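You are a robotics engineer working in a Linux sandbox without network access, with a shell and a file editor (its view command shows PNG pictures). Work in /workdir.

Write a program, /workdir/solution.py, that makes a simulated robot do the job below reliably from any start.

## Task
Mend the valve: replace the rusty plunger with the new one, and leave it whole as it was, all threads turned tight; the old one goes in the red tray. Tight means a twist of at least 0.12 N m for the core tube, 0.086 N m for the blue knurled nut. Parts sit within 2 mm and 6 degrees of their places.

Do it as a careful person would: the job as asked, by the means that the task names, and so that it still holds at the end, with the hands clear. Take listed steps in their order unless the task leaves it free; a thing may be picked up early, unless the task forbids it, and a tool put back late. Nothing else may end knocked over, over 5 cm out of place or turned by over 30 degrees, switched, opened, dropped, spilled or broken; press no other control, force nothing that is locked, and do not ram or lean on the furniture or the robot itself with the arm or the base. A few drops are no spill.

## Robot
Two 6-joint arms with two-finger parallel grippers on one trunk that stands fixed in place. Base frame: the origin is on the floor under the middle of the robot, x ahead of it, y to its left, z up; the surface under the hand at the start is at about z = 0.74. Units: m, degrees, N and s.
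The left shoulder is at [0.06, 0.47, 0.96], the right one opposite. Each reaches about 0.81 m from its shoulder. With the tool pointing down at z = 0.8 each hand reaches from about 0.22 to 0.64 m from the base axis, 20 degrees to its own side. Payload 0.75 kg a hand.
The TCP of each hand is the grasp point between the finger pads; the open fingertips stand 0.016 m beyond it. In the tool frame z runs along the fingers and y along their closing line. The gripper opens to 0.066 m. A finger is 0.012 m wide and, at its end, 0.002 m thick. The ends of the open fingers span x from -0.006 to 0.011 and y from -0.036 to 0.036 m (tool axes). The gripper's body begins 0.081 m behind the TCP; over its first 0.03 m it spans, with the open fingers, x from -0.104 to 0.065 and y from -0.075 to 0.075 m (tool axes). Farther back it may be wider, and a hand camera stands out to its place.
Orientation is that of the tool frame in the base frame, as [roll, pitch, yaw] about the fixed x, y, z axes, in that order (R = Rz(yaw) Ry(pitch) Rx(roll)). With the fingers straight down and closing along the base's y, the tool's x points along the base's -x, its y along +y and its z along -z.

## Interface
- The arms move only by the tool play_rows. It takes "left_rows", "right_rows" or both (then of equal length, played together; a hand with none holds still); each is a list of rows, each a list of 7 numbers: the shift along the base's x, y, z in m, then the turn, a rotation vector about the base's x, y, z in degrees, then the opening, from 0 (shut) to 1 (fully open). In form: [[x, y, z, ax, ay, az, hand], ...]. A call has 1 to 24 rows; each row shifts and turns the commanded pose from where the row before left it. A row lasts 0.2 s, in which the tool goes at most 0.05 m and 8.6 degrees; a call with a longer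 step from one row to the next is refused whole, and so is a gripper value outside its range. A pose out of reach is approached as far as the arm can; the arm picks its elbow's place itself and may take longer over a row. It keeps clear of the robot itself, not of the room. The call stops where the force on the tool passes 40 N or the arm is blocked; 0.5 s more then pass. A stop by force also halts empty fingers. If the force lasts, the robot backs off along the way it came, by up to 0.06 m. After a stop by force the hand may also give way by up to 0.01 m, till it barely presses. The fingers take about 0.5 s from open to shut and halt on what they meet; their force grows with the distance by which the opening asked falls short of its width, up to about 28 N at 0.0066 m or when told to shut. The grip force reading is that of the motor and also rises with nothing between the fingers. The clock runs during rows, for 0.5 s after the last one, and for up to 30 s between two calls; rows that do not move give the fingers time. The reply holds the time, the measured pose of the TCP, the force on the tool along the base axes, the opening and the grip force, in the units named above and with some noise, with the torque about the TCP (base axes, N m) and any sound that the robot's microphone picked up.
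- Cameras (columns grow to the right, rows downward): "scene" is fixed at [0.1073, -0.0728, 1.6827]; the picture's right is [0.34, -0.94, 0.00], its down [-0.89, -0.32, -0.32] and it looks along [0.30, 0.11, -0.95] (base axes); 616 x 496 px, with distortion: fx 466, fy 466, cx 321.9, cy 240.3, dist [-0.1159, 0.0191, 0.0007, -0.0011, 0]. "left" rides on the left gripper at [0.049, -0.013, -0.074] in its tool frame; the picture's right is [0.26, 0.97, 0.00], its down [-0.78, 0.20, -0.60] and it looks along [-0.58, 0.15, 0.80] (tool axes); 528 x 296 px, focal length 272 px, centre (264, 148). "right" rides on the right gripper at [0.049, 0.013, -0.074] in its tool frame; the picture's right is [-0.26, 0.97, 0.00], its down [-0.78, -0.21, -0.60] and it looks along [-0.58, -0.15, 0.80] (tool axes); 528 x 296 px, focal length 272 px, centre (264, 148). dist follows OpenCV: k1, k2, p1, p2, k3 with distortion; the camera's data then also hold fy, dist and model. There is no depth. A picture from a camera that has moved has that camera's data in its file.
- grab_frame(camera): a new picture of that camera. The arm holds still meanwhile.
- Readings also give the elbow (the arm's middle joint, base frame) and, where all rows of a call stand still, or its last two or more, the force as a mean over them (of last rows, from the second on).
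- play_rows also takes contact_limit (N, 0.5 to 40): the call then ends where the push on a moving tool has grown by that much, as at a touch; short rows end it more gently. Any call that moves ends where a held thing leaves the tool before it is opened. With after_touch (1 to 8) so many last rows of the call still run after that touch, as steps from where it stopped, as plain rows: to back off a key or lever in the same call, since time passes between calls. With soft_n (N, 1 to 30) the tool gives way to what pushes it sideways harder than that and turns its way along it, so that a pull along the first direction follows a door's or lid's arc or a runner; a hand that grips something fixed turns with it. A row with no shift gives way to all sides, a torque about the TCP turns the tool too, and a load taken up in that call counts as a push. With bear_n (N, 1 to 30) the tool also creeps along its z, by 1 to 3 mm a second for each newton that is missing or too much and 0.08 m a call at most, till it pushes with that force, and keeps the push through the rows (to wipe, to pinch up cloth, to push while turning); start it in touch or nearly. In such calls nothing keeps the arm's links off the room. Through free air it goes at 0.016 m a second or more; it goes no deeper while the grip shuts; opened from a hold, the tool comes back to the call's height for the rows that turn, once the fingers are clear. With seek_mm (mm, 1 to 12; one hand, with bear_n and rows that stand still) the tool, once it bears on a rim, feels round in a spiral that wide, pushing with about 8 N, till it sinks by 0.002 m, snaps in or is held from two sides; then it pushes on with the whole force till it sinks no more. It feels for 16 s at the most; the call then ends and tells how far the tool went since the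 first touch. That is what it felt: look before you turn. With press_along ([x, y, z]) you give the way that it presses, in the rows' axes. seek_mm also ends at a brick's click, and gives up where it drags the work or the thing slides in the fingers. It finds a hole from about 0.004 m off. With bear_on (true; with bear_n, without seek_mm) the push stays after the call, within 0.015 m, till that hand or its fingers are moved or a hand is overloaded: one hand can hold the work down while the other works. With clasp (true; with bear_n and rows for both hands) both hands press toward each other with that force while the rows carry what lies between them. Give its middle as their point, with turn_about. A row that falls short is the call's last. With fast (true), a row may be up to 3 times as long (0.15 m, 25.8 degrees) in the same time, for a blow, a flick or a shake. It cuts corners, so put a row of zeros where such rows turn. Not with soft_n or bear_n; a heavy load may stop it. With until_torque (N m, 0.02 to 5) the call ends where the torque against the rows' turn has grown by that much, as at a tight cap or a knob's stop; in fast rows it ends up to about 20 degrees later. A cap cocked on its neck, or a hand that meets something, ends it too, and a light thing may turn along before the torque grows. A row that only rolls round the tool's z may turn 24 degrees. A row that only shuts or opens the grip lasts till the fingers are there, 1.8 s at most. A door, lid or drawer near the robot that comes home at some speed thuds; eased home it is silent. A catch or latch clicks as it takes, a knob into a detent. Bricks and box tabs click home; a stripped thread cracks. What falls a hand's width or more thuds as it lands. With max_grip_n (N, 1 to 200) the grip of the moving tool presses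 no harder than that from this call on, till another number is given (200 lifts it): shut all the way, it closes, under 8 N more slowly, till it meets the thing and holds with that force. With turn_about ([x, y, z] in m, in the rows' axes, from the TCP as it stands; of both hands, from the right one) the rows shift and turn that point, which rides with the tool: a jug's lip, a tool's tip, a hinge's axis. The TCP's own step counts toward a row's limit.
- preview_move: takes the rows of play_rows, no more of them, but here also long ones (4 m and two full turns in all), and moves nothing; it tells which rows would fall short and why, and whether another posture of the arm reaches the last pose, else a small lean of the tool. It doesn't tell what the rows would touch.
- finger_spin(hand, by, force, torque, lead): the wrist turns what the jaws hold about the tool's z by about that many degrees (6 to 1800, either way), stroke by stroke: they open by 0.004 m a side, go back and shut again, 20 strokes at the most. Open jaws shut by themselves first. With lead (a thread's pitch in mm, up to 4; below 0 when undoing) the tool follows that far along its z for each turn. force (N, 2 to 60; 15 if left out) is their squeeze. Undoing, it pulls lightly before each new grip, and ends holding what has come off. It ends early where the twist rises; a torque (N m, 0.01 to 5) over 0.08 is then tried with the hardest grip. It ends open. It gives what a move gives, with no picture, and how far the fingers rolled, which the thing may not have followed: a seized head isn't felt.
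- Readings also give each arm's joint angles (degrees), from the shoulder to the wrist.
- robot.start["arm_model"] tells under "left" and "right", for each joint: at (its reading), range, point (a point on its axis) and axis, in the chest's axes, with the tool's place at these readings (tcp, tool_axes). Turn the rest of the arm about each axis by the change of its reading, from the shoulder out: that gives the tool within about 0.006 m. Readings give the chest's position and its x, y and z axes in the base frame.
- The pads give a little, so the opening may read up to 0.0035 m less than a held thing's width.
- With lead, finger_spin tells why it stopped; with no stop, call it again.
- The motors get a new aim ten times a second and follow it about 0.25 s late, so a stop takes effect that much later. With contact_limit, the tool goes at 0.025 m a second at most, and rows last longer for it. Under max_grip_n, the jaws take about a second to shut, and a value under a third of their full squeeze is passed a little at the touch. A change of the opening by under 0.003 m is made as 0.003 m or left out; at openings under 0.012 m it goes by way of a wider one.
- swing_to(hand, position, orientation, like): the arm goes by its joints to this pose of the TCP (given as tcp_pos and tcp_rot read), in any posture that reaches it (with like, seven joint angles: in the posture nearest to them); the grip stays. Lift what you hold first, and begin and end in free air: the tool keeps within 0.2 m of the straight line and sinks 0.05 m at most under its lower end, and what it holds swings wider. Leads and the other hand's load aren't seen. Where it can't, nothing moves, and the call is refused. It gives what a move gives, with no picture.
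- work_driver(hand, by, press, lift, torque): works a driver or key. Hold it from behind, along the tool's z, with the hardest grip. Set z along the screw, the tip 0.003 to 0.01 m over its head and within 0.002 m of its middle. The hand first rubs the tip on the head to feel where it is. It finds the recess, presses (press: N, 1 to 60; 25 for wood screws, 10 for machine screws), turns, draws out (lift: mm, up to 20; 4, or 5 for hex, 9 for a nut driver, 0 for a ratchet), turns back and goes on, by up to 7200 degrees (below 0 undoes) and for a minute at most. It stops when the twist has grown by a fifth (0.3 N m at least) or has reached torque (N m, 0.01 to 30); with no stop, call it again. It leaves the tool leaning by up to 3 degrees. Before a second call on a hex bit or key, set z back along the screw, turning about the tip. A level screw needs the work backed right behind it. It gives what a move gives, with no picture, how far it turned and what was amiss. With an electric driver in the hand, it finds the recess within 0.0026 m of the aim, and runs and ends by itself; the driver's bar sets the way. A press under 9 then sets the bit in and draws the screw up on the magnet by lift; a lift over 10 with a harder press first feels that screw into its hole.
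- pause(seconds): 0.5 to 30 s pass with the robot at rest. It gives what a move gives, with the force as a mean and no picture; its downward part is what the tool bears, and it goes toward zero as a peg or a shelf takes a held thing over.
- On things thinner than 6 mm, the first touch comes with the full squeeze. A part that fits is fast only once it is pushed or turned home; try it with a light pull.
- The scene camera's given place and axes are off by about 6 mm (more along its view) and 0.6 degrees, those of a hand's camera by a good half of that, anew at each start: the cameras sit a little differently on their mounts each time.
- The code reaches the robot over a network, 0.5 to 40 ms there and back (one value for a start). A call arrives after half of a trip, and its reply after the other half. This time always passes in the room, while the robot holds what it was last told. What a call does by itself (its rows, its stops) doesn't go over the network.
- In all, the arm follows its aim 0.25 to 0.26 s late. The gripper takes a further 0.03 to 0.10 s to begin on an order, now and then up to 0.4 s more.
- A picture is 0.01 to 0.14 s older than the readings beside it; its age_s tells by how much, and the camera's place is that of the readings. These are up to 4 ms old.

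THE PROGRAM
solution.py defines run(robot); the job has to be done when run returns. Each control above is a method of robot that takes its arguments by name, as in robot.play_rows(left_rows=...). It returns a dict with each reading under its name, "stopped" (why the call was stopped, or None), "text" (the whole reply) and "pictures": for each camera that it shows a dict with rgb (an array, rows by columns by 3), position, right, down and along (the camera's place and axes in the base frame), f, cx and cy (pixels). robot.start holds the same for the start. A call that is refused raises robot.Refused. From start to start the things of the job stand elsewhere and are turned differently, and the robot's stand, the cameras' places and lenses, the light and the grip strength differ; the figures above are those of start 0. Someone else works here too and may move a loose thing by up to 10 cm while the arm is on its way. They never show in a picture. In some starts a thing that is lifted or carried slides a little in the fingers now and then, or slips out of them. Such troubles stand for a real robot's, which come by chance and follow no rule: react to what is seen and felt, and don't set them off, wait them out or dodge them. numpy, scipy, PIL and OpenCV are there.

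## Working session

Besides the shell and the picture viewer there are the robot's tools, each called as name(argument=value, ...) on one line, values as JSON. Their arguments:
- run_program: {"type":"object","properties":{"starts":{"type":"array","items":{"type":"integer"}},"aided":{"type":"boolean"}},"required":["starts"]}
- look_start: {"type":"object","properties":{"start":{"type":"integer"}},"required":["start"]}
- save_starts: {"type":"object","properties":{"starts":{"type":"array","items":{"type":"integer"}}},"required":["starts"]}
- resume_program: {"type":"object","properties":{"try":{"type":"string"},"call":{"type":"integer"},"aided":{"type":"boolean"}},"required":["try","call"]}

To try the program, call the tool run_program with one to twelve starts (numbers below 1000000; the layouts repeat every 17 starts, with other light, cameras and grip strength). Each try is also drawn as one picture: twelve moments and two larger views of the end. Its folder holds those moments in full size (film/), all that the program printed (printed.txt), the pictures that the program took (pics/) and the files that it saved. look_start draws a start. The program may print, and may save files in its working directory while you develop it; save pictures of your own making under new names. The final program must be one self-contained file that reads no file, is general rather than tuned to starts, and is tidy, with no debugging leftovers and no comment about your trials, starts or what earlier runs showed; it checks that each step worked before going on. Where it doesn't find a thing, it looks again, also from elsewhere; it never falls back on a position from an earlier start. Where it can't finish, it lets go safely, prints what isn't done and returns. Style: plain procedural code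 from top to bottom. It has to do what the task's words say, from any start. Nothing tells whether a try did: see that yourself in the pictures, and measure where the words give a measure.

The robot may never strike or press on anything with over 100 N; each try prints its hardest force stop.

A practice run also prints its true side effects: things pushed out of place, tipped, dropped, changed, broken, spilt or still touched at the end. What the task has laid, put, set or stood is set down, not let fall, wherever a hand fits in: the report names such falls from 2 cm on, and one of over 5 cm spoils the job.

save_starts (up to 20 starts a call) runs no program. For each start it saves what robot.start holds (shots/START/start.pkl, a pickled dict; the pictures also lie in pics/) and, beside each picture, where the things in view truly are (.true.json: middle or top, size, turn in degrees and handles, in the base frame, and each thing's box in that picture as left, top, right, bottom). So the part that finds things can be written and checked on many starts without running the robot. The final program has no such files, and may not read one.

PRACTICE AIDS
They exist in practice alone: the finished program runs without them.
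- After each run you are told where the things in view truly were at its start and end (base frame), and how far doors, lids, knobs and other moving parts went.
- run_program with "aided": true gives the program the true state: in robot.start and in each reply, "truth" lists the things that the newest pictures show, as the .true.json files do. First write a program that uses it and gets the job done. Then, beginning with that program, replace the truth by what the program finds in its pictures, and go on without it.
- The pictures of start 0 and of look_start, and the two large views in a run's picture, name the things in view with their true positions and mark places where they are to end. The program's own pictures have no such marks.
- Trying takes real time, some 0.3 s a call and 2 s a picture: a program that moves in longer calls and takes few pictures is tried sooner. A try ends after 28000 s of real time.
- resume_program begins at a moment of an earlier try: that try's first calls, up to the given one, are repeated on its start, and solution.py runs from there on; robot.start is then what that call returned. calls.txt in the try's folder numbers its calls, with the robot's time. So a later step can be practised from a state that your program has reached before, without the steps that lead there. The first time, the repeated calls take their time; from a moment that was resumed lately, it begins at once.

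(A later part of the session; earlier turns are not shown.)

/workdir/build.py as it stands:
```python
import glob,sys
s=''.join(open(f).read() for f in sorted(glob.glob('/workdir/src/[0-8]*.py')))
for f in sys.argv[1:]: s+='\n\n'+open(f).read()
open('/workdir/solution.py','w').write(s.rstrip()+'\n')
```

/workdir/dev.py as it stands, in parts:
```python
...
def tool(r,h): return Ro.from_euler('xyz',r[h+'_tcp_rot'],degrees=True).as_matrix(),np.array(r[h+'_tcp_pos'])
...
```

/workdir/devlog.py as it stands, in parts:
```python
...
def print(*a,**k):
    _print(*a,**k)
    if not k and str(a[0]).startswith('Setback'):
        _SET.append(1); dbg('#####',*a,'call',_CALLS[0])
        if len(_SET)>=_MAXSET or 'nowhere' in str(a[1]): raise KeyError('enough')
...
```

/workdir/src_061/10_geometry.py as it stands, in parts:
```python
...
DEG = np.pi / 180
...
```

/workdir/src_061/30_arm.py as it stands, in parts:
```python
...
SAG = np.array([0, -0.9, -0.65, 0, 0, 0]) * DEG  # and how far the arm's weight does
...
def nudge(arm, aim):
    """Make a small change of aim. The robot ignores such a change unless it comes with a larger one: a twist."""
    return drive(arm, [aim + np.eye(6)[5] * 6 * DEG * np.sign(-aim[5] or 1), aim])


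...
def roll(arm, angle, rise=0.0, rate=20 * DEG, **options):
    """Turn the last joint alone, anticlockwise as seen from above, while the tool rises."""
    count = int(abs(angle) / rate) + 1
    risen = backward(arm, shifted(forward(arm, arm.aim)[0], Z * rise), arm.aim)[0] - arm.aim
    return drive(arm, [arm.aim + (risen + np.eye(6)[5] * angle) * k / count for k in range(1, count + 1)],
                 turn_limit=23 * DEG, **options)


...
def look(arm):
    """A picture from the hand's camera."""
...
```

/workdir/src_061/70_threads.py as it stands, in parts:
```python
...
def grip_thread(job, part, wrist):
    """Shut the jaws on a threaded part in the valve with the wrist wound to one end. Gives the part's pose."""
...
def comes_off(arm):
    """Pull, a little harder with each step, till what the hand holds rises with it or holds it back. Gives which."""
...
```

```bash
cd /workdir && ls runs | tail -30; cat lg.sh sb.sh; cat devlog.py; cat drops.py; cat mkres.py; cat b2.py
```

```text
055_start311
056_start300
056_start308
057_start300
058_start300
059_start308
060_start146
060_start147
060_start148
060_start149
060_start150
060_start151
060_start152
060_start153
060_start154
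060_start159
060_start160
060_start162
061_start153
061_start155
061_start156
061_start157
061_start158
061_start161
061_start163
061_start164
061_start165
061_start169
061_start170
061_start179
#!/bin/bash
# lg.sh run [from-pattern] [lines]
f=/workdir/runs/$1/dev.txt
sed -n "/${2:-survey}/,\$p" $f | grep -v '^ *\. ' | grep -v -e 'look ' -e settle -e '> lower' -e '= valve' -e '< grip_thread' -e 'shut_on.*True'| head -${3:-60} | cut -c1-150
#!/bin/bash
# sb.sh run [context]: what led to each setback
./lg.sh $1 '> survey' 5000 | grep -v -e '^ *!' -e '> take' -e '> fetch' -e '> refit' -e '> free_hand' -e '> rebuild' | grep -B${2:-7} "#####" | sed 's/^ *//; s/; the commanded pose is now the measured one//'
import pickle as _pk, os as _os, functools as _ft
np.set_printoptions(suppress=True,precision=1,linewidth=200)
_LOG=open('dev.txt','w'); _VIEWS=[]; _TRUTH={}; _DEPTH=[0]; _CALLS=[0]; _JOB=[None]; _STACK=[]
def dbg(*a): print('  '*_DEPTH[0]+' '.join(str(x) for x in a),file=_LOG,flush=True)
U6=np.array([1e3]*3+[57.3]*3)
def _job_state():
    job=_JOB[0]; d=dict(vars(job)); d['arm']={a:b for a,b in vars(job.arm).items() if a not in('robot','reply')}
    d['things']=[{a:b for a,b in vars(t).items() if a not in('colour','solids','corners')} for t in job.things]
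    d['held']=job.held and job.held.name
    for k in 'nut coil tube spring old new tray holder cells bare into_clutter'.split(): d.pop(k,None)
    return d
def restore(job,d,maps=None):
    for k,v in d.items():
        if k=='arm': vars(job.arm).update(v)
        elif k=='things':
            for t,s in zip(job.things,v): vars(t).update(s)
        elif k=='held': job.held=next((t for t in job.things if t.name==v),None)
        else: setattr(job,k,v)
    if maps: vars(job).update(maps)
_look=look
def look(arm):
    v=_look(arm); _CALLS[0]+=1; d=dict(vars(v)); d['image']=cv2.imencode('.png',d['image'].astype(np.uint8))[1]; d['t']=arm.reply['t']; d['job']=_job_state(); d['stack']=list(_STACK); d['truth']=dict(_TRUTH)
    _os.makedirs('views',exist_ok=True); _pk.dump(d,open(f'views/{len(_VIEWS):03d}.pkl','wb')); dbg('look',len(_VIEWS),'call',_CALLS[0]); _VIEWS.append(1)
    return v
_drive=drive
def drive(arm,aims,still=1,**o):
    try: return _drive(arm,aims,still,**o)
    finally:
        r=arm.reply; h=arm.hand
        dbg('. ',r['t'],arm.tool[:3,3]*1e3,'tilt',arm.tool[:2,2]*57.3,'q6 %.0f'%(arm.joints[5]/DEG),'F',r[h+'_contact_force'],'Tz',r[h+'_torque'][2],'op',r[h+'_opening'],r[h+'_grip_force'],r['stopped'] or '',extra(r))
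_note=note
def note(arm,reply):
    if reply is not getattr(arm,'reply',None) and reply is not arm.robot.start: _CALLS[0]+=1
    _TRUTH.update({t['name']:t for t in reply.get('truth',[])}); return _note(arm,reply)
def extra(r):
    return ' / '.join(l for l in r['text'].split('\n') if not l.startswith(('t:','left_','right_','chest','left joints','right joints','stopped','truth')))[:200]
def _show(x):
    if isinstance(x,np.ndarray) and x.shape==(4,4): return '<%s z%s y%.0f>'%(x[:3,3]*1e3,(x[:3,2]*100).round().astype(int),heading(x[:3,0])/DEG)
    if isinstance(x,(float,np.floating)): return '%.4g'%x
    if isinstance(x,(bool,np.bool_,int,str)) or x is None: return str(x)
    if isinstance(x,tuple): return '('+', '.join(map(_show,x))+')'
    if hasattr(x,'name'): return x.name
    if hasattr(x,'score'): return 'fit %.2f m%.2f n%d %s'%(x.score,getattr(x,'merit',0),x.count,_show(x.pose))
    if isinstance(x,list) and x and hasattr(x[0],'score'): return ' | '.join(map(_show,x[:3]))
    return ''
def _trace(name,quiet=False):
    f=globals()[name]
    def g(*a,**k):
        head=name+' '+' '.join(s for s in map(_show,a) if s)
        if not quiet: dbg('>',head,'call',_CALLS[0])
        _DEPTH[0]+=1; _STACK.append(name)
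        try: r=f(*a,**k)
        except Setback as e: _DEPTH[0]-=1; _STACK.pop(); dbg('!',name,e); raise
        _DEPTH[0]-=1; _STACK.pop()
        if quiet: dbg('=',head,'->',_show(r))
        elif r is not None: dbg('<',name,_show(r))
        return r
    globals()[name]=g
for _n in 'survey strip discard rebuild free_hand study_valve hunt recognise examine in_valve on_valve under_tube take park put_down insert shift fetch grasp square_coil slacken refit true_up_coil unscrew tighten start_thread grip_thread stroke_in lower draw_up'.split(): _trace(_n)
for _n in 'spot_valve leads perch convincing best_hold comes_off shut_on is_clear settle'.split(): _trace(_n,True)
_fit=fit
def fit(*a,**k):
    r=_fit(*a,**k); _fit.last=r; return r
_check_hold=check_hold
def check_hold(job,view):
    h=job.hold; r=_check_hold(job,view); dbg('= hold',job.held.name,r,_show(job.hold),'chg',step_between(h,job.hold)*U6); return r
_valve_in=valve_in
def valve_in(job,view):
    r=_valve_in(job,view); dbg('= valve %.2f n%d'%(_fit.last.score,_fit.last.count),step_between(job.valve,_fit.last.pose)*U6); return r
_new_job=new_job
def new_job(robot):
    _JOB[0]=_new_job(robot); return _JOB[0]
_map=map_table
def map_table(job,views):
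    _map(job,views); _pk.dump(dict(cells=job.cells,bare=job.bare,into_clutter=job.into_clutter),open('maps.pkl','wb'))
_match=match
def match(*a,**k):
    r=_match(*a,**k)
    if _STACK and _STACK[-1] in('in_valve','grip_thread','study_valve'): dbg('= match',_show(r))
    return r
_SET=[]; _print=print; _MAXSET=6
def print(*a,**k):
    _print(*a,**k)
    if not k and str(a[0]).startswith('Setback'):
        _SET.append(1); dbg('#####',*a,'call',_CALLS[0])
        if len(_SET)>=_MAXSET or 'nowhere' in str(a[1]): raise KeyError('enough')
_run=run
def run(robot):
    try: _run(robot)
    except KeyError as e:
        if 'enough' not in str(e): raise
    _pk.dump(_TRUTH,open('truth.pkl','wb'))
_MAXSET=10; _DROP=SimpleNamespace(rng=None,left=None,n=0,count={})
_P={"nut":.4,"coil":.3,"core tube":.4,"spring":.5,"rusty plunger":.5,"new plunger":.6}; _NDROP=2; _SPAN=0.4
_lift=lift
def lift(job,part,hold,start):
    d=_DROP
    if d.rng is None: d.rng=np.random.default_rng(int(job.arm.robot.start['pictures']['left']['rgb'].astype(int).sum()))
    d.left=d.rng.uniform(0.0,_SPAN) if d.n<_NDROP and d.count.get(part.name,0)<1 and d.rng.random()<_P[part.name] else None
    return _lift(job,part,hold,start)
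_run2=run
def run(robot):
    class R:
        def __getattr__(s,n): return getattr(robot,n)
        def play_rows(s,**k):
            job,d=_JOB[0],_DROP; rows=k.get('left_rows')
            if rows and job.held is not None and d.left is not None and rows[0][6]==0:
                for i,r in enumerate(rows):
                    d.left-=np.linalg.norm(r[:3])
                    if d.left<0:
                        g=min(1,(job.arm.opening+0.008)/FULL_OPENING)
                        rep=robot.play_rows(left_rows=rows[:i]+[x[:6]+[g] for x in rows[i:i+3]])
                        robot.play_rows(left_rows=[[0]*6+[g]]*2); rep=robot.play_rows(left_rows=[[0]*7]*2); _CALLS[0]+=2
                        d.left=None; d.n+=1; d.count[job.held.name]=1; rep['stopped']='induced drop of '+job.held.name+' in '+'/'.join(_STACK[-2:]); return rep
            return robot.play_rows(**k)
    _run2(R())
"""mkres.py RUN VIEW body.py [extras]: solution.py that restores the job as it was at a view, then runs body(job)."""
import sys,glob,pickle,base64,zlib,subprocess,re
run=glob.glob(f'/workdir/runs/{sys.argv[1]}*')[0]; k=int(sys.argv[2])
d=pickle.load(open(f'{run}/views/{k:03d}.pkl','rb')); blob=base64.b64encode(zlib.compress(pickle.dumps((d['job'],pickle.load(open(f'{run}/maps.pkl','rb')))))).decode()
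open('/workdir/v/res.py','w').write(f'''
import base64,zlib
_BLOB="{blob}"
_new_arm=new_arm
def _restored(robot):
    global new_arm
    new_arm=lambda r,h:SimpleNamespace(robot=r); job=new_job(robot); new_arm=_new_arm
    restore(job,*_pk.loads(zlib.decompress(base64.b64decode(_BLOB)))); job.arm.reply=robot.start; drive(job.arm,[]); return job
def finish(job,first=0):
    steps=[("strip",strip,10),("discard",discard,8),("rebuild",rebuild,16)][first:]
    while steps and persevere(job,*steps[0][1:]): steps.pop(0)
    persevere(job,withdraw,3); print("left: %s"%steps)
def _run(robot): body(_restored(robot))
''')
subprocess.run(['python','build.py','devlog.py','v/res.py',*sys.argv[3:]])
print(run.split('/')[-1],re.search(rf'look {k} call (\d+)',open(f'{run}/dev.txt').read()).group(1),d['stack'])
def body(job):
    job.arm.aim=job.arm.joints+SAG; job.arm.grip=1.0
    lose(job.coil,job.coil.pose); finish(job,2)
```

```bash
cd /workdir && grep -n -e '#####' -e '> unscrew' -e '> grip_thread core' -e 'comes_off' -e '> in_valve' -e '< in_valve' -e 'look ' runs/061_start158/dev.txt | sed -n 20,90p | cut -c1-170
```

```text
109:      look 18 call 83
122:      look 19 call 91
138:      look 20 call 102
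152:      look 21 call 111
173:      look 22 call 127
183:    = comes_off  -> False
188:      look 23 call 136
204:    = comes_off  -> True
212:      look 24 call 154
236:      look 25 call 173
238:  > in_valve coil 0.4 call 173
245:    look 26 call 180
249:  < in_valve True
258:        look 27 call 185
300:      look 28 call 219
327:      look 29 call 241
329:  > unscrew core tube call 241
330:    > grip_thread core tube -2.793 call 241
352:      look 30 call 262
375:    > grip_thread core tube -2.793 call 279
377:      look 31 call 281
391:    > grip_thread core tube -2.793 call 289
393:      look 32 call 291
407:    = comes_off  -> False
410:    > grip_thread core tube -2.793 call 301
412:      look 33 call 303
430:    = comes_off  -> True
450:##### Setback: stopped in row 2 (left hand): the held thing left the tool; the commanded pose is now the measured one call 329
457:  > in_valve core tube 0.5 call 333
461:    look 34 call 338
466:    look 35 call 341
471:    look 36 call 344
474:  < in_valve True
475:  > unscrew core tube call 344
476:    > grip_thread core tube -2.793 call 344
500:      look 37 call 367
513:##### Setback: stopped in row 8 (left hand): the force on the tool passed its limit at 50 N (the readings are from after the stop); the commanded pose is now the meas
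519:  > unscrew core tube call 375
520:    > grip_thread core tube -2.793 call 375
539:      look 38 call 392
554:##### Setback: stopped in row 6 (left hand): the held thing left the tool; the commanded pose is now the measured one call 399
560:  > unscrew core tube call 402
561:    > grip_thread core tube -2.793 call 402
583:      look 39 call 422
596:##### Setback: stopped in row 7 (left hand): the force on the tool passed its limit at 61 N (the readings are from after the stop); the commanded pose is now the meas
602:  > unscrew core tube call 430
603:    > grip_thread core tube -2.793 call 430
623:      look 40 call 448
635:##### Setback: stopped in row 8 (left hand): the force on the tool passed its limit at 56 N (the readings are from after the stop); the commanded pose is now the meas
641:  > unscrew core tube call 455
642:    > grip_thread core tube -2.793 call 455
663:      look 41 call 474
680:    = comes_off  -> True
700:      look 42 call 504
728:      look 43 call 527
730:  > in_valve spring 0.4 call 527
735:    look 44 call 532
738:  < in_valve True
747:        look 45 call 537
774:      look 46 call 556
798:      look 47 call 575
811:      look 48 call 581
840:  look 49 call 603
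868:    look 50 call 626
882:            look 51 call 631
888:            look 52 call 636
915:##### Setback: induced drop of new plunger in park/is_clear call 651
923:    > in_valve new plunger 0.5 call 655
927:      look 53 call 659
932:      look 54 call 662
937:      look 55 call 665
```

```bash
cd /workdir && sed -n 393,700p runs/061_start158/dev.txt | cut -c1-215 | sed 's/^ *//' | awk 'NR<125 || NR>255'
```

```text
look 32 call 291
= valve 0.61 n312 [ 0.4 -0.2  0.1 -0.  -0.  -0.2]
= match fit 0.65 m0.00 n291 <[356.7 160.2 797.7] z[  1   0 100] y-156>
.  455.1 [355.2 160.2 824.3] tilt [-0.1  0.4] q6 -141 F [-2.2, 4.7, 0.7] Tz -0.04 op 0.0544 0.0  
.  456.2 [357.  159.  823.4] tilt [0.4 0.1] q6 -140 F [-1.1, 1.8, 0.9] Tz 0.06 op 0.0544 0.0  
.  457.4 [356.4 160.6 823.6] tilt [0.3 0.5] q6 -141 F [-2.2, 1.6, 0.4] Tz 0.02 op 0.0544 0.1  
= settle <[356.8 160.1 822.9] z[   0    0 -100] y-6> -> True
.  458.5 [356.4 160.3 823.6] tilt [0.3 0.4] q6 -141 F [-2.9, 3.5, 0.7] Tz 0.06 op 0.0354 29.2  
.  459.4 [356.4 160.3 823.6] tilt [0.2 0.4] q6 -141 F [-3.7, 4.3, 0.3] Tz 0.06 op 0.0354 29.1  
= shut_on core tube 0.036 -> True
< grip_thread <[356.8 160.1 797.9] z[  0   0 100] y-156>
.  463.4 [356.5 160.6 824.5] tilt [0.3 0.6] q6 159 F [-2.5, 3.3, 0.7] Tz -0.16 op 0.0354 28.5  
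.  464.5 [356.5 160.6 824.6] tilt [0.2 0.7] q6 159 F [-0.1, -0.9, -1.7] Tz -0.09 op 0.0354 29.2  
.  465.7 [356.4 160.7 824.7] tilt [0.2 0.7] q6 158 F [-0.3, -1.4, -12.8] Tz -0.13 op 0.0354 29.4  
= comes_off  -> False
.  466.8 [356.5 160.7 824.6] tilt [0.2 0.7] q6 158 F [0.4, -1.1, -3.2] Tz -0.12 op 0.0354 29.3  
.  467.9 [356.8 160.9 824.6] tilt [0.1 0.5] q6 158 F [-0.1, -0.2, -1.5] Tz 0.0 op 0.0544 0.0  
> grip_thread core tube -2.793 call 301
.  471.9 [357.2 162.1 824.9] tilt [0.1 0.9] q6 -159 F [0.8, -0.9, -0.5] Tz 0.09 op 0.0544 0.1  
look 33 call 303
= valve 0.60 n299 [ 0.1 -0.1  0.  -0.1 -0.1 -0.2]
= match fit 0.64 m0.00 n291 <[356.5 160.3 798.7] z[  1   0 100] y-158>
.  473.5 [356.7 158.9 824.8] tilt [-0.1 -0.1] q6 -143 F [-2.4, 1.4, 0.0] Tz -0.09 op 0.0544 0.1  
.  474.6 [358.  159.9 824.7] tilt [-0. -0.] q6 -142 F [-2.1, 2.9, 0.8] Tz 0.08 op 0.0544 0.0  
.  475.8 [355.9 160.8 825. ] tilt [-0.6  0.2] q6 -143 F [-2.7, 1.3, 0.2] Tz 0.07 op 0.0544 0.1  
.  476.9 [357.1 160.2 824.9] tilt [-0.2  0.1] q6 -143 F [-0.3, 0.3, -0.7] Tz 0.07 op 0.0544 0.1  
= settle <[356.5 160.2 824. ] z[   0    0 -100] y-8> -> True
.  478.0 [357.2 160.1 824.9] tilt [-0.3 -0. ] q6 -143 F [0.0, -1.7, 0.2] Tz 0.03 op 0.0354 29.1  
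.  479.0 [357.2 160.1 824.9] tilt [-0.3 -0. ] q6 -143 F [0.0, -0.8, 0.1] Tz 0.02 op 0.0354 28.9  
= shut_on core tube 0.036 -> True
< grip_thread <[356.5 160.2 799. ] z[  0   0 100] y-158>
.  482.9 [357.1 160.2 825.4] tilt [-0.1  0.2] q6 160 F [-1.3, 1.4, -1.5] Tz -0.09 op 0.0354 28.9  
.  484.1 [357.3 160.  825.5] tilt [0.  0.2] q6 160 F [0.9, -0.4, -0.6] Tz -0.12 op 0.0354 29.0  
.  485.2 [356.9 160.3 825.8] tilt [-0.1  0.3] q6 160 F [0.3, 0.8, -3.5] Tz -0.04 op 0.0354 29.0  
.  486.3 [356.8 160.1 827.7] tilt [-0.2  0.4] q6 160 F [0.1, 0.1, -4.9] Tz -0.07 op 0.0354 29.1  
.  487.5 [356.7 159.7 830. ] tilt [-0.1  0.3] q6 160 F [0.7, 0.2, -4.8] Tz -0.08 op 0.0354 29.0  
.  488.6 [357.8 159.2 833.1] tilt [0.1 0.2] q6 159 F [1.3, -2.2, -3.2] Tz -0.1 op 0.0354 28.8  
= comes_off  -> True
> draw_up <[357.1 160.2 825.4] z[   0    0 -100] y-66> 0.045 call 315
.  489.8 [357.1 160.5 836.1] tilt [-0.2  0.6] q6 160 F [0.9, 0.2, -4.5] Tz -0.09 op 0.0354 28.9  
.  490.9 [357.4 160.2 839.2] tilt [-0.1  0.5] q6 160 F [-0.7, 0.2, -3.4] Tz -0.04 op 0.0354 29.0  
.  492.0 [357.5 160.3 841.7] tilt [0.1 0.4] q6 160 F [-0.5, -0.3, -5.2] Tz -0.08 op 0.0354 29.4  
.  493.2 [356.4 160.5 844.4] tilt [-0.3  0.6] q6 160 F [-0.4, -0.1, -4.8] Tz -0.06 op 0.0354 29.2  
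.  494.3 [357.7 159.4 848.2] tilt [-0.   0.2] q6 160 F [0.2, -0.9, -3.3] Tz -0.04 op 0.0354 29.0  
.  495.4 [357.1 160.8 850.8] tilt [-0.   0.5] q6 160 F [0.4, -1.9, -3.5] Tz -0.04 op 0.0354 29.1  
.  496.6 [356.9 159.5 854.5] tilt [0.  0.1] q6 160 F [1.4, -1.4, -3.6] Tz -0.06 op 0.0354 28.8  
.  497.7 [357.2 160.6 857.7] tilt [-0.1  0.5] q6 160 F [0.0, 0.5, -4.2] Tz -0.09 op 0.0354 29.6  
.  498.9 [356.9 160.7 859.6] tilt [-0.1  0.5] q6 160 F [-0.1, 1.1, -4.3] Tz -0.08 op 0.0354 28.7  
.  500.0 [356.9 159.9 862.4] tilt [-0.2  0.3] q6 159 F [0.2, 0.3, -4.2] Tz -0.07 op 0.0354 29.5  
.  501.1 [357.4 159.7 866.4] tilt [-0.1  0.3] q6 160 F [-0.3, 0.6, -4.4] Tz -0.08 op 0.0354 28.4  
.  502.3 [357.2 160.  869. ] tilt [0.1 0.3] q6 160 F [-0.2, -1.4, -4.5] Tz -0.06 op 0.0354 29.5  
.  503.4 [356.3 160.7 871.6] tilt [-0.2  0.5] q6 160 F [-0.9, 0.2, -5.3] Tz -0.1 op 0.0354 28.6  
> park  call 328
.  505.9 [356.7 160.2 881. ] tilt [-0.2  0.3] q6 160 F [0.4, -0.3, -2.9] Tz -0.08 op 0.0 22.0 stopped in row 2 (left hand): the held thing left the tool; the commanded pose is now the measured one 
! is_clear stopped in row 2 (left hand): the held thing left the tool; the commanded pose is now the measured one
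! park stopped in row 2 (left hand): the held thing left the tool; the commanded pose is now the measured one
! strip stopped in row 2 (left hand): the held thing left the tool; the commanded pose is now the measured one
##### Setback: stopped in row 2 (left hand): the held thing left the tool; the commanded pose is now the measured one call 329
> free_hand  call 329
.  506.8 [355.9 160.5 880.9] tilt [-0.3  0.4] q6 160 F [-0.9, 0.2, 0.6] Tz 0.03 op 0.0 21.7  
.  507.9 [356.9 160.  881.8] tilt [-0.   0.2] q6 160 F [0.9, 0.5, -2.4] Tz -0.02 op 0.0 21.8  
.  509.1 [356.9 159.6 882.1] tilt [-0.1  0.1] q6 160 F [0.2, 1.2, -2.0] Tz -0.02 op 0.01 0.0  
.  510.2 [357.2 159.  882.9] tilt [0. 0.] q6 159 F [0.4, -0.6, -2.0] Tz -0.05 op 0.01 0.0  
> strip  call 333
> in_valve core tube 0.5 call 333
.  512.0 [357.8 158.3 883.8] tilt [ 0.1 -0.2] q6 160 F [1.7, -1.3, -2.7] Tz 0.0 op 0.066 0.1  
.  522.0 [367.8 179.8 900.3] tilt [0.4 1.4] q6 -92 F [3.2, -4.1, -0.4] Tz 0.09 op 0.066 0.1  
.  522.9 [369.9 187.  893.4] tilt [0.3 0.3] q6 -94 F [4.2, -3.9, -1.7] Tz 0.04 op 0.066 0.0  
look 34 call 338
= valve 0.63 n459 [-0.   0.2 -0.3  0.   0.1 -0. ]
= match fit 0.25 m0.00 n167 <[355.8 161.4 799.6] z[  0   0 100] y-117>
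.  527.3 [336.1 175.9 893.1] tilt [-0.9 -0.5] q6 -1 F [4.3, -2.8, -1.3] Tz -0.05 op 0.066 0.0  
.  528.2 [333.8 170.6 894.8] tilt [ 0.4 -0.3] q6 0 F [3.6, -4.2, -0.2] Tz -0.05 op 0.066 0.1  
look 35 call 341
= valve 0.59 n321 [ 0.   0.2  0.1  0.1  0.  -0.1]
= match fit 0.21 m0.00 n156 <[357.4 160.8 798.9] z[  0   0 100] y-112>
.  532.4 [341.8 138.3 892.3] tilt [ 0.1 -0.4] q6 92 F [-3.6, 4.8, -0.4] Tz -0.12 op 0.066 0.0  
.  533.4 [344.9 135.  895.1] tilt [-0.1 -0.2] q6 92 F [-3.2, 4.7, -0.4] Tz -0.06 op 0.066 0.0  
look 36 call 344
= valve 0.64 n442 [-0.  -0.2 -0.1 -0.  -0.  -0. ]
= match fit 0.71 m0.00 n155 <[356.5 160.4 799.3] z[  0   0 100] y-99>
< in_valve True
> unscrew core tube call 344
> grip_thread core tube -2.793 call 344
.  534.5 [346.6 133.7 900.4] tilt [-0.1 -0.1] q6 93 F [-0.2, 0.5, -2.9] Tz -0.04 op 0.066 0.1  
.  544.4 [354.2 155.8 903.2] tilt [0.7 0.1] q6 -160 F [4.7, -5.3, -0.1] Tz 0.01 op 0.066 0.1  
.  545.4 [356.2 160.2 901.3] tilt [ 0. -0.] q6 -161 F [1.6, -1.7, 0.3] Tz -0.01 op 0.066 0.1  
.  546.5 [356.1 160.5 901.3] tilt [-0.   0.1] q6 -161 F [1.0, -1.7, -0.2] Tz 0.06 op 0.054 0.1  
> lower <[356.4 160.3 824.5] z[   0    0 -100] y-26> call 349
.  547.6 [356.6 160.3 897.6] tilt [ 0.3 -0.3] q6 -161 F [0.2, -2.1, 0.7] Tz 0.09 op 0.054 0.0  
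.  548.8 [357.  160.2 891.4] tilt [ 0.2 -0.3] q6 -161 F [-0.2, -1.5, 0.9] Tz 0.09 op 0.054 0.0  
.  549.9 [356.6 160.2 886. ] tilt [ 0.3 -0.3] q6 -161 F [-0.4, -0.6, 1.8] Tz 0.05 op 0.054 0.0  
.  551.1 [356.2 160.4 879.7] tilt [ 0.1 -0.3] q6 -161 F [0.9, -0.9, 1.2] Tz 0.09 op 0.054 0.1  
.  552.2 [356.5 160.4 873.4] tilt [ 0.2 -0.3] q6 -161 F [0.7, -1.1, 1.8] Tz 0.07 op 0.054 0.2  
.  553.3 [356.2 161.  867. ] tilt [ 0.1 -0.3] q6 -161 F [0.8, -0.7, 2.3] Tz 0.1 op 0.054 0.0  
.  554.5 [357.  160.3 862.1] tilt [ 0.3 -0.5] q6 -161 F [0.5, -0.8, 2.0] Tz 0.03 op 0.054 0.0  
.  555.6 [356.  159.7 856.5] tilt [-0.1 -0.7] q6 -161 F [0.5, -0.7, 2.1] Tz 0.07 op 0.054 0.1  
.  556.8 [356.8 160.2 850.4] tilt [ 0.2 -0.6] q6 -161 F [1.2, -1.1, 1.8] Tz 0.05 op 0.054 0.2  
.  557.9 [356.1 161.9 842.9] tilt [-0.1 -0.1] q6 -161 F [-0.5, 1.1, 2.5] Tz 0.06 op 0.054 0.1  
.  559.0 [356.4 159.6 837. ] tilt [ 0.2 -0.6] q6 -161 F [1.2, -1.4, 2.2] Tz 0.09 op 0.054 0.1  
.  560.2 [356.8 159.6 832.7] tilt [ 0.2 -0.6] q6 -161 F [1.4, -1.0, 2.1] Tz 0.04 op 0.054 0.0  
.  561.3 [355.7 161.7 827.5] tilt [-0.1 -0.1] q6 -161 F [0.4, -0.4, 1.0] Tz 0.08 op 0.054 0.0  
.  562.5 [356.5 160.6 826.9] tilt [ 0.1 -0.4] q6 -161 F [-0.2, -0.1, 2.6] Tz 0.07 op 0.054 0.0  
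.  563.6 [356.1 160.3 825.3] tilt [ 0.1 -0.6] q6 -161 F [-1.3, 0.6, 0.8] Tz 0.07 op 0.054 0.1  
.  564.7 [355.5 161.2 823.9] tilt [-0.1 -0.4] q6 -161 F [-1.8, 0.6, 1.0] Tz 0.05 op 0.054 0.0  
< lower -0.0006541
.  565.7 [356.5 160.3 823.8] tilt [ 0.2 -0.6] q6 -161 F [0.8, -1.8, 0.7] Tz -0.06 op 0.054 0.1  
look 37 call 367
= valve 0.61 n296 [ 0.5 -0.3  0.1 -0.  -0.1 -0.2]
= match fit 0.67 m0.00 n293 <[356.8 160.2 799.4] z[  1   0 100] y-40>
.  567.3 [356.9 161.  825. ] tilt [0.2 0.5] q6 -144 F [-4.1, 4.5, 0.2] Tz -0.02 op 0.054 0.1  
.  568.4 [356.7 159.7 825.1] tilt [-0.2  0.4] q6 -143 F [-3.5, 3.1, 0.3] Tz 0.05 op 0.054 0.2  
= settle <[356.9 160.1 824.6] z[   0    0 -100] y-10> -> True
.  569.6 [357.1 160.  824.9] tilt [-0.1  0.3] q6 -144 F [-1.8, 2.1, 2.7] Tz 0.07 op 0.0355 29.0  
.  570.5 [357.1 160.  824.9] tilt [-0.1  0.3] q6 -144 F [-1.9, 2.3, 4.0] Tz 0.09 op 0.0355 28.5  
= shut_on core tube 0.036 -> True
< grip_thread <[356.9 160.1 799.6] z[  0   0 100] y-40>
.  572.5 [351. 182. 825.] tilt [-2.3  4.4] q6 -32 F [-0.3, -0.1, 0.7] Tz 0.08 op 0.0076 29.2 stopped in row 8 (left hand): the force on the tool passed its limit at 50 N (the readings are from after the stop); t
! unscrew stopped in row 8 (left hand): the force on the tool passed its limit at 50 N (the readings are from after the stop); the commanded pose is now the measured one
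! strip stopped in row 8 (left hand): the force on the tool passed its limit at 50 N (the readings are from after the stop); the commanded pose is now the measured one
##### Setback: stopped in row 8 (left hand): the force on the tool passed its limit at 50 N (the readings are from after the stop); the commanded pose is now the measured one call 372
> free_hand  call 372
.  573.7 [351.4 182.2 825.2] tilt [-2.4  4.2] q6 -33 F [-1.0, 1.4, -7.5] Tz 0.08 op 0.0073 29.0  stops so far: 1, the hardest at 50 N
.  574.6 [353.5 180.3 826.8] tilt [-2.   3.9] q6 -33 F [-0.8, -0.7, -2.1] Tz -0.05 op 0.0183 0.1  stops so far: 1, the hardest at 50 N
.  687.7 [355.7 159.4 881. ] tilt [0.3 0.7] q6 -160 F [-0.4, -0.5, 1.1] Tz 0.1 op 0.0541 0.1  stops so far: 3, the hardest at 61 N
.  688.8 [355.6 159.9 874.1] tilt [0.4 0.7] q6 -159 F [1.3, -1.2, 0.6] Tz 0.06 op 0.0541 0.1  stops so far: 3, the hardest at 61 N
.  690.0 [356.  159.7 868.1] tilt [0.2 1. ] q6 -160 F [-0.4, 0.8, 0.7] Tz 0.06 op 0.0541 0.1  stops so far: 3, the hardest at 61 N
.  691.1 [354.8 160.8 859.6] tilt [0.2 1. ] q6 -159 F [0.8, -0.3, 1.1] Tz 0.09 op 0.0541 0.0  stops so far: 3, the hardest at 61 N
.  692.2 [356.  159.4 855.2] tilt [0.5 0.6] q6 -159 F [-0.4, -1.0, 1.3] Tz 0.07 op 0.0541 0.1  stops so far: 3, the hardest at 61 N
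.  693.4 [355.7 160.2 848.8] tilt [0.5 0.7] q6 -160 F [0.3, -1.4, 1.8] Tz 0.05 op 0.0541 0.2  stops so far: 3, the hardest at 61 N
.  694.5 [355.9 160.4 842.2] tilt [0.5 0.9] q6 -159 F [-0.8, 0.9, 1.8] Tz 0.09 op 0.0541 0.1  stops so far: 3, the hardest at 61 N
.  695.6 [356.6 158.7 837.2] tilt [0.7 0.3] q6 -160 F [0.3, -1.2, 1.9] Tz 0.04 op 0.0541 0.0  stops so far: 3, the hardest at 61 N
.  696.8 [356.  159.8 830.7] tilt [0.6 0.6] q6 -160 F [1.1, -1.4, 1.5] Tz 0.11 op 0.0541 0.1  stops so far: 3, the hardest at 61 N
.  697.9 [355.7 160.1 827.6] tilt [0.4 0.7] q6 -159 F [0.7, -1.5, 1.6] Tz 0.08 op 0.0541 0.1  stops so far: 3, the hardest at 61 N
.  699.1 [356.  160.3 826.2] tilt [0.4 0.7] q6 -160 F [0.4, -1.0, 1.2] Tz 0.07 op 0.0541 0.1  stops so far: 3, the hardest at 61 N
.  700.2 [355.8 160.  825.1] tilt [0.6 0.5] q6 -159 F [0.6, -1.2, 1.7] Tz 0.05 op 0.0541 0.1  stops so far: 3, the hardest at 61 N
.  701.3 [355.7 160.5 822.5] tilt [0.4 0.7] q6 -160 F [-0.9, 0.3, 1.2] Tz 0.03 op 0.0541 0.0  stops so far: 3, the hardest at 61 N
< lower -0.002029
.  702.3 [355.6 160.6 822.4] tilt [0.4 0.7] q6 -160 F [-0.4, -0.7, 1.8] Tz 0.02 op 0.0541 0.1  stops so far: 3, the hardest at 61 N
look 41 call 474
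= valve 0.59 n278 [ 0.4 -0.2 -0.1 -0.1 -0.1 -0.1]
= match fit 0.65 m0.00 n302 <[356.7 160.3 799.4] z[  1   0 100] y-179>
.  703.7 [352.7 159.8 822. ] tilt [-0.8  0.2] q6 -164 F [-1.8, 0.4, 0.1] Tz 0.05 op 0.0541 0.2  stops so far: 3, the hardest at 61 N
.  704.7 [356.8 159.9 823.6] tilt [-0.2  0.2] q6 -164 F [-0.7, -1.0, -1.6] Tz 0.06 op 0.0541 0.1  stops so far: 3, the hardest at 61 N
= settle <[356.8 160.2 824.5] z[   0    0 -100] y-29> -> True
.  705.8 [357.5 160.  823.7] tilt [-0.1  0.1] q6 -165 F [-0.9, 0.1, -0.1] Tz 0.05 op 0.0354 28.6  stops so far: 3, the hardest at 61 N
.  706.7 [357.5 160.  823.7] tilt [-0.1  0.1] q6 -165 F [-1.1, 0.6, 0.3] Tz 0.06 op 0.0354 29.2  stops so far: 3, the hardest at 61 N
= shut_on core tube 0.036 -> True
< grip_thread <[356.8 160.2 799.5] z[  0   0 100] y-179>
.  711.1 [357.5 159.6 827.7] tilt [0.5 0. ] q6 160 F [-2.9, 3.1, -2.3] Tz -0.11 op 0.0354 28.8  stops so far: 3, the hardest at 61 N
.  712.2 [357.  160.3 825.8] tilt [0.7 0.1] q6 160 F [2.8, -2.4, -0.9] Tz -0.03 op 0.0354 28.9  stops so far: 3, the hardest at 61 N
.  713.6 [356.1 160.8 825.8] tilt [0.5 0.4] q6 160 F [2.3, -1.8, -2.7] Tz -0.06 op 0.0354 29.2  stops so far: 3, the hardest at 61 N
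.  714.7 [356.1 161.  826.3] tilt [0.6 0.6] q6 160 F [2.3, -2.1, -5.3] Tz -0.07 op 0.0354 29.7  stops so far: 3, the hardest at 61 N
.  715.9 [356.2 160.8 828.2] tilt [0.7 0.5] q6 160 F [1.8, -2.0, -4.1] Tz -0.08 op 0.0354 28.5  stops so far: 3, the hardest at 61 N
.  717.0 [356.3 160.9 830.4] tilt [0.8 0.6] q6 160 F [1.6, -2.2, -4.8] Tz -0.07 op 0.0354 28.8  stops so far: 3, the hardest at 61 N
.  718.1 [356.4 160.5 832.7] tilt [0.8 0.4] q6 160 F [2.5, -1.9, -4.1] Tz -0.06 op 0.0354 29.4  stops so far: 3, the hardest at 61 N
= comes_off  -> True
> draw_up <[357.5 159.6 827.7] z[   1    0 -100] y-66> 0.045 call 485
.  719.2 [356.3 160.5 835. ] tilt [0.9 0.3] q6 160 F [-0.5, 0.8, -4.4] Tz -0.06 op 0.0354 29.0  stops so far: 3, the hardest at 61 N
.  720.4 [356.5 159.9 838.4] tilt [1.1 0.1] q6 160 F [-0.1, 1.0, -3.5] Tz -0.02 op 0.0354 29.7  stops so far: 3, the hardest at 61 N
.  721.5 [357.7 159.2 842. ] tilt [1.2 0. ] q6 161 F [-0.6, 0.3, -5.1] Tz -0.09 op 0.0354 28.8  stops so far: 3, the hardest at 61 N
.  722.7 [357.3 160.4 844.4] tilt [1.2 0.3] q6 161 F [0.1, 0.1, -3.9] Tz -0.05 op 0.0354 29.2  stops so far: 3, the hardest at 61 N
.  723.8 [357.7 160.  847.6] tilt [1.2 0.2] q6 161 F [0.1, 1.3, -4.9] Tz -0.05 op 0.0354 29.5  stops so far: 3, the hardest at 61 N
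.  725.0 [357.6 160.  850.3] tilt [1.3 0.1] q6 161 F [1.4, -0.6, -3.9] Tz -0.06 op 0.0354 28.9  stops so far: 3, the hardest at 61 N
.  726.1 [357.3 159.5 853.4] tilt [ 1.2 -0. ] q6 160 F [0.2, -0.2, -4.6] Tz -0.04 op 0.0354 29.1  stops so far: 3, the hardest at 61 N
.  727.2 [357.3 159.  856.2] tilt [ 1.1 -0.1] q6 160 F [0.8, -0.4, -3.8] Tz -0.04 op 0.0354 29.1  stops so far: 3, the hardest at 61 N
.  728.4 [357.3 159.2 859.9] tilt [1.1 0. ] q6 160 F [1.9, -2.4, -3.5] Tz -0.03 op 0.0354 28.8  stops so far: 3, the hardest at 61 N
.  729.5 [356.8 160.2 862.1] tilt [1.  0.2] q6 161 F [0.5, -1.2, -3.5] Tz -0.03 op 0.0354 29.3  stops so far: 3, the hardest at 61 N
.  730.6 [357.1 160.4 865.4] tilt [1.1 0.2] q6 160 F [-0.5, 1.4, -3.6] Tz -0.04 op 0.0354 28.8  stops so far: 3, the hardest at 61 N
.  731.8 [357.  159.9 868. ] tilt [ 1.2 -0. ] q6 160 F [0.5, 0.4, -4.5] Tz -0.07 op 0.0354 29.5  stops so far: 3, the hardest at 61 N
.  732.9 [357.5 159.9 871.6] tilt [ 1.2 -0.1] q6 161 F [-0.2, 0.1, -2.9] Tz -0.08 op 0.0354 29.0  stops so far: 3, the hardest at 61 N
.  734.1 [357.2 159.7 874. ] tilt [ 1.3 -0.1] q6 161 F [-0.3, 0.0, -4.3] Tz -0.03 op 0.0354 28.8  stops so far: 3, the hardest at 61 N
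> park  call 499
.  736.5 [357.4 159.6 876.6] tilt [1.2 0.1] q6 161 F [0.5, -0.5, -4.3] Tz -0.04 op 0.0354 29.0  stops so far: 3, the hardest at 61 N
.  743.6 [483.8 196.5 876.5] tilt [ 0.7 -0.7] q6 1 F [-6.7, 2.9, -1.0] Tz 0.07 op 0.0354 29.1  stops so far: 3, the hardest at 61 N
.  744.8 [486.3 196.2 876.3] tilt [ 0.4 -0.1] q6 1 F [-5.7, 3.4, -1.5] Tz -0.03 op 0.0354 28.8  stops so far: 3, the hardest at 61 N
look 42 call 504
```

```bash
cd /workdir && cat > b4.py <<'EOF'
def body(job):
    arm,part=job.arm,job.tube
    arm.aim=arm.joints+SAG
    grip_thread(job,part,0.0)
    print('out',part.thread.out,'z',arm.tool[2,3])
    r=comes_off(arm); print('comes off at once',r,arm.tool[2,3])
    if not r:
        nudge(arm,arm.joints+SAG)
        for k in range(8):
            roll(arm,5*DEG); print('ccw',arm.joints[5]/DEG,arm.reply['left_torque'],arm.opening,arm.tool[:3,3])
            if arm.reply['left_torque'][2]<-0.4: break
        for k in range(12):
            roll(arm,-10*DEG); print('cw',arm.joints[5]/DEG,arm.reply['left_torque'],arm.opening,arm.tool[:3,3])
            if arm.reply['left_torque'][2]>0.4: break
        for k in range(18):
            roll(arm,10*DEG); print('ccw',arm.joints[5]/DEG,arm.reply['left_torque'],arm.opening,arm.tool[:3,3])
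            if arm.reply['left_torque'][2]<-0.4: break
        print('comes off',comes_off(arm))
    look(arm)
EOF
python mkres.py 061_start158 37 b4.py; grep -n -e '#####' -e 'look ' runs/060_start148/dev.txt | sed -n 28,48p | cut -c1-140
```

```text
061_start158 367 ['strip', 'unscrew', 'grip_thread']
248:    look 27 call 180
260:        look 28 call 184
305:      look 29 call 221
314:##### Setback: induced drop of coil in park/put_down call 225
325:    look 30 call 233
328:    look 31 call 236
331:    look 32 call 239
334:    look 33 call 242
340:        look 34 call 246
344:        look 35 call 250
348:        look 36 call 254
377:      look 37 call 275
393:      look 38 call 285
411:      look 39 call 297
429:      look 40 call 308
462:##### Setback: induced drop of core tube in unscrew/draw_up call 332
480:    look 41 call 346
485:    look 42 call 349
512:      look 43 call 370
525:##### Setback: stopped in row 6 (left hand): the held thing left the tool; the commanded pose is now the measured one call 375
529:##### Setback: stopped in row 1 (left hand): the held thing left the tool; the commanded pose is now the measured one call 376
```

resume_program(try="061_start158", call=367, aided=true)

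```text
start 158: the program crashed; ended at 586 s after 18 calls; force stops 0; side effects: core tube is still touched; picture: runs/062_start158/film.png
truly, at the start (base frame, m): new plunger middle [0.349, 0.132, 0.771], turned 76.0 degrees; black coil middle [0.37, 0.16, 0.834], turned -45.0 degrees; core tube middle [0.368, 0.163, 0.83], turned -45.0 degrees; blue knurled nut middle [0.368, 0.163, 0.86], turned -45.0 degrees; reject tray top [0.53, 0.074, 0.744], turned 128.0 degrees; plunger holder middle [0.481, 0.007, 0.75], turned -45.0 degrees; valve leaflet middle [0.558, 0.388, 0.873], turned -31.0 degrees; red tray middle [0.53, 0.074, 0.752], turned 128.0 degrees
truly, at the end (base frame, m): new plunger middle [0.349, 0.132, 0.771], turned 76.0 degrees; core tube middle [0.368, 0.163, 0.834], turned 81.0 degrees; blue knurled nut middle [0.298, 0.047, 0.747], turned -143.0 degrees; reject tray top [0.53, 0.074, 0.744], turned 128.0 degrees; red tray middle [0.53, 0.074, 0.752], turned 128.0 degrees; plunger holder middle [0.481, 0.007, 0.75], turned -45.0 degrees; valve leaflet middle [0.558, 0.388, 0.873], turned -31.0 degrees
Traceback (most recent call last):
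  File "solution.py", line 2085, in run
    try: _run(robot)
         ~~~~^^^^^^^
  File "solution.py", line 2103, in _run
    def _run(robot): body(_restored(robot))
                     ~~~~^^^^^^^^^^^^^^^^^^
  File "solution.py", line 2109, in body
    grip_thread(job,part,0.0)
    ~~~~~~~~~~~^^^^^^^^^^^^^^
  File "solution.py", line 2048, in g
    try: r=f(*a,**k)
           ~^^^^^^^^
  File "solution.py", line 1769, in grip_thread
    raise Setback(f"the fingers didn't get a proper grip on the {part.name}")
<run_path>.Setback: the fingers didn't get a proper grip on the core tube
```

```bash
cd /workdir && sed -i 's/grip_thread(job,part,0.0)/grip_thread(job,part,-1.0)/' b4.py && python mkres.py 061_start158 37 b4.py
```

```text
061_start158 367 ['strip', 'unscrew', 'grip_thread']
```

resume_program(try="061_start158", call=367, aided=true)

```text
start 158: the program ran to its end; ended at 585 s after 17 calls; force stops 0; side effects: core tube is still touched; picture: runs/063_start158/film.png
truly, at the start (base frame, m): new plunger middle [0.349, 0.132, 0.771], turned 76.0 degrees; black coil middle [0.37, 0.16, 0.834], turned -45.0 degrees; core tube middle [0.368, 0.163, 0.83], turned -45.0 degrees; blue knurled nut middle [0.368, 0.163, 0.86], turned -45.0 degrees; reject tray top [0.53, 0.074, 0.744], turned 128.0 degrees; plunger holder middle [0.481, 0.007, 0.75], turned -45.0 degrees; valve leaflet middle [0.558, 0.388, 0.873], turned -31.0 degrees; red tray middle [0.53, 0.074, 0.752], turned 128.0 degrees
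truly, at the end (base frame, m): new plunger middle [0.349, 0.132, 0.771], turned 76.0 degrees; core tube middle [0.368, 0.162, 0.841], turned 81.0 degrees; blue knurled nut middle [0.298, 0.047, 0.747], turned -143.0 degrees; reject tray top [0.53, 0.074, 0.744], turned 128.0 degrees; red tray middle [0.53, 0.074, 0.752], turned 128.0 degrees; plunger holder middle [0.481, 0.007, 0.75], turned -45.0 degrees; valve leaflet middle [0.558, 0.388, 0.873], turned -31.0 degrees
out 0.0043 z 0.8242609187020649
comes off at once True 0.8310051247028633
```

```bash
cd /workdir && n=$(grep -n '#####.*limit' runs/061_start179/dev.txt | head -1 | cut -d: -f1); sed -n $((n-48)),$((n+4))p runs/061_start179/dev.txt | sed 's/^ *//' | cut -c1-170
```

```text
< grip_thread <[412.2  -4.9 798.2] z[  0   0 100] y57>
> stroke_in core tube False call 772
.  1236.8 [411.5  -5.1 823.5] tilt [ 0.6 -1.1] q6 87 F [3.9, -7.7, 5.2] Tz 0.12 op 0.0355 32.9  
.  1238.1 [411.6  -4.9 823.4] tilt [ 0.7 -1.3] q6 32 F [2.6, -5.0, 7.0] Tz 0.08 op 0.0355 32.9  
.  1239.5 [411.6  -4.8 823.1] tilt [ 0.5 -1.1] q6 -23 F [-6.7, 8.3, 1.0] Tz 0.1 op 0.0355 32.9  
.  1240.8 [411.6  -4.7 822.7] tilt [ 0.3 -1.4] q6 -78 F [3.0, -7.3, 6.9] Tz 0.08 op 0.0355 32.9  
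.  1242.3 [411.6  -4.8 822.5] tilt [ 0.2 -1.2] q6 -133 F [-4.4, 6.0, 1.5] Tz 0.09 op 0.0355 32.7  
.  1243.5 [411.6  -4.9 822.3] tilt [ 0.1 -1.1] q6 -160 F [-4.6, 5.9, 0.6] Tz 0.09 op 0.0355 32.8  
.  1244.6 [411.6  -4.8 822.4] tilt [ 0.2 -1.2] q6 -159 F [-3.3, 1.9, -2.8] Tz 0.07 op 0.0355 32.9  
.  1245.5 [409.9  -3.2 818.8] tilt [-0.3 -0.8] q6 -160 F [-2.1, 2.0, -0.6] Tz 0.05 op 0.0544 0.1  
> grip_thread core tube 2.793 call 780
.  1258.3 [411.4  -4.4 832.3] tilt [ 0.7 -0.6] q6 161 F [-1.2, 1.6, -1.8] Tz -0.04 op 0.0544 0.1  
.  1259.2 [411.4  -4.5 832.6] tilt [ 0.7 -0.7] q6 161 F [-1.7, 3.2, -1.5] Tz 0.06 op 0.0544 0.1  
look 79 call 785
= valve 0.70 n235 [ 0.2 -0.1  0.5 -0.1  0.  -0.1]
= match fit 0.64 m0.00 n345 <[412.1  -4.7 797.1] z[  0  -1 100] y56>
.  1261.3 [409.2  -3.5 820.4] tilt [ 0.3 -0.6] q6 141 F [1.6, -1.8, 0.8] Tz 0.08 op 0.0544 0.0  
.  1262.5 [411.9  -5.1 822.9] tilt [ 1.  -0.9] q6 140 F [-6.6, 8.4, 0.5] Tz -0.1 op 0.0544 0.1  
= settle <[412.1  -4.8 822. ] z[   1   -1 -100] y-94> -> True
.  1264.1 [411.6  -5.4 822.8] tilt [ 0.9 -0.9] q6 141 F [0.9, -4.1, 6.1] Tz -0.08 op 0.0355 32.7  
.  1265.0 [411.6  -5.4 822.8] tilt [ 0.9 -0.9] q6 141 F [2.1, -3.6, 4.7] Tz -0.05 op 0.0355 32.7  
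= shut_on core tube 0.036 -> True
< grip_thread <[412.1  -4.8 797. ] z[  0   0 100] y56>
> stroke_in core tube False call 789
.  1266.3 [411.4  -5.4 822.6] tilt [ 0.9 -0.9] q6 86 F [2.8, -6.6, 7.3] Tz 0.11 op 0.0355 32.9  
.  1267.7 [411.3  -5.  822.4] tilt [ 1.  -1.1] q6 31 F [-4.0, 4.3, 2.2] Tz 0.1 op 0.0355 32.5  
.  1269.0 [411.4  -4.9 822.1] tilt [ 0.7 -1.4] q6 -24 F [-3.8, 5.1, 1.6] Tz 0.09 op 0.0355 32.1  
.  1270.3 [411.8  -5.  821.8] tilt [ 0.7 -1.2] q6 -79 F [1.7, -1.8, 4.4] Tz 0.09 op 0.0355 32.4  
.  1271.3 [411.7  -5.  821.8] tilt [ 0.7 -1.2] q6 -86 F [-2.5, 2.4, 2.3] Tz 0.1 op 0.0355 32.5  
.  1272.2 [411.7  -4.9 821.6] tilt [ 0.8 -1.3] q6 -93 F [1.8, -3.7, 4.4] Tz 0.09 op 0.0355 32.8  
.  1273.1 [411.8  -4.9 821.5] tilt [ 0.9 -1.3] q6 -100 F [4.9, -7.3, 7.0] Tz 0.09 op 0.0355 32.5  
.  1274.1 [411.7  -5.  821.5] tilt [ 0.9 -1.3] q6 -107 F [-1.6, 0.4, 1.3] Tz 0.07 op 0.0355 32.7  
.  1275.0 [411.7  -5.  821.6] tilt [ 0.7 -1.3] q6 -114 F [-6.1, 9.8, -0.5] Tz 0.05 op 0.0355 31.9  
.  1275.9 [411.8  -5.1 821.5] tilt [ 0.8 -1.2] q6 -121 F [2.2, -2.8, 4.1] Tz 0.07 op 0.0355 32.9  
.  1276.8 [411.8  -5.1 821.4] tilt [ 0.8 -1.2] q6 -128 F [4.1, -4.7, 4.4] Tz 0.1 op 0.0355 32.7  
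.  1277.8 [411.7  -5.1 821.4] tilt [ 0.7 -1.2] q6 -135 F [-6.4, 8.5, -0.3] Tz 0.07 op 0.0355 32.8  
.  1278.7 [411.8  -5.1 821.4] tilt [ 0.6 -1. ] q6 -142 F [-7.7, 10.0, 0.2] Tz 0.1 op 0.0355 32.5  
.  1279.6 [411.8  -5.2 821.3] tilt [ 0.6 -0.9] q6 -149 F [0.0, -1.2, 3.0] Tz 0.06 op 0.0355 32.9  
.  1280.5 [411.8  -5.2 821.3] tilt [ 0.6 -1. ] q6 -156 F [-4.3, 6.6, 0.4] Tz 0.09 op 0.0355 32.5  
.  1281.5 [411.8  -5.1 821.2] tilt [ 0.6 -1. ] q6 -160 F [3.6, -5.1, 3.7] Tz 0.09 op 0.0355 32.9  
.  1282.6 [411.8  -5.1 821.3] tilt [ 0.4 -0.8] q6 -159 F [-7.6, 9.4, 0.0] Tz 0.07 op 0.0355 32.8  
.  1283.7 [411.5  -5.9 821.1] tilt [ 0.4 -1. ] q6 -160 F [-0.6, 0.6, 0.0] Tz 0.06 op 0.0544 0.1  
> grip_thread core tube 2.793 call 807
.  1290.2 [418.3  28.3 817.9] tilt [-2.1  4.7] q6 -13 F [1.8, -3.2, 0.8] Tz 0.05 op 0.0544 0.0 stopped in row 3 (left hand): the force on the tool passed its limit at 53 
! grip_thread stopped in row 3 (left hand): the force on the tool passed its limit at 53 N (the readings are from after the stop); the commanded pose is now the measured 
! tighten stopped in row 3 (left hand): the force on the tool passed its limit at 53 N (the readings are from after the stop); the commanded pose is now the measured one
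! refit stopped in row 3 (left hand): the force on the tool passed its limit at 53 N (the readings are from after the stop); the commanded pose is now the measured one
! rebuild stopped in row 3 (left hand): the force on the tool passed its limit at 53 N (the readings are from after the stop); the commanded pose is now the measured one
##### Setback: stopped in row 3 (left hand): the force on the tool passed its limit at 53 N (the readings are from after the stop); the commanded pose is now the measured
> free_hand  call 809
.  1292.1 [422.1  29.  901.9] tilt [-0.3  2.8] q6 -13 F [3.8, -4.5, -1.3] Tz 0.08 op 0.0544 0.0  stops so far: 1, the hardest at 53 N
> rebuild  call 810
> refit new plunger call 810
```

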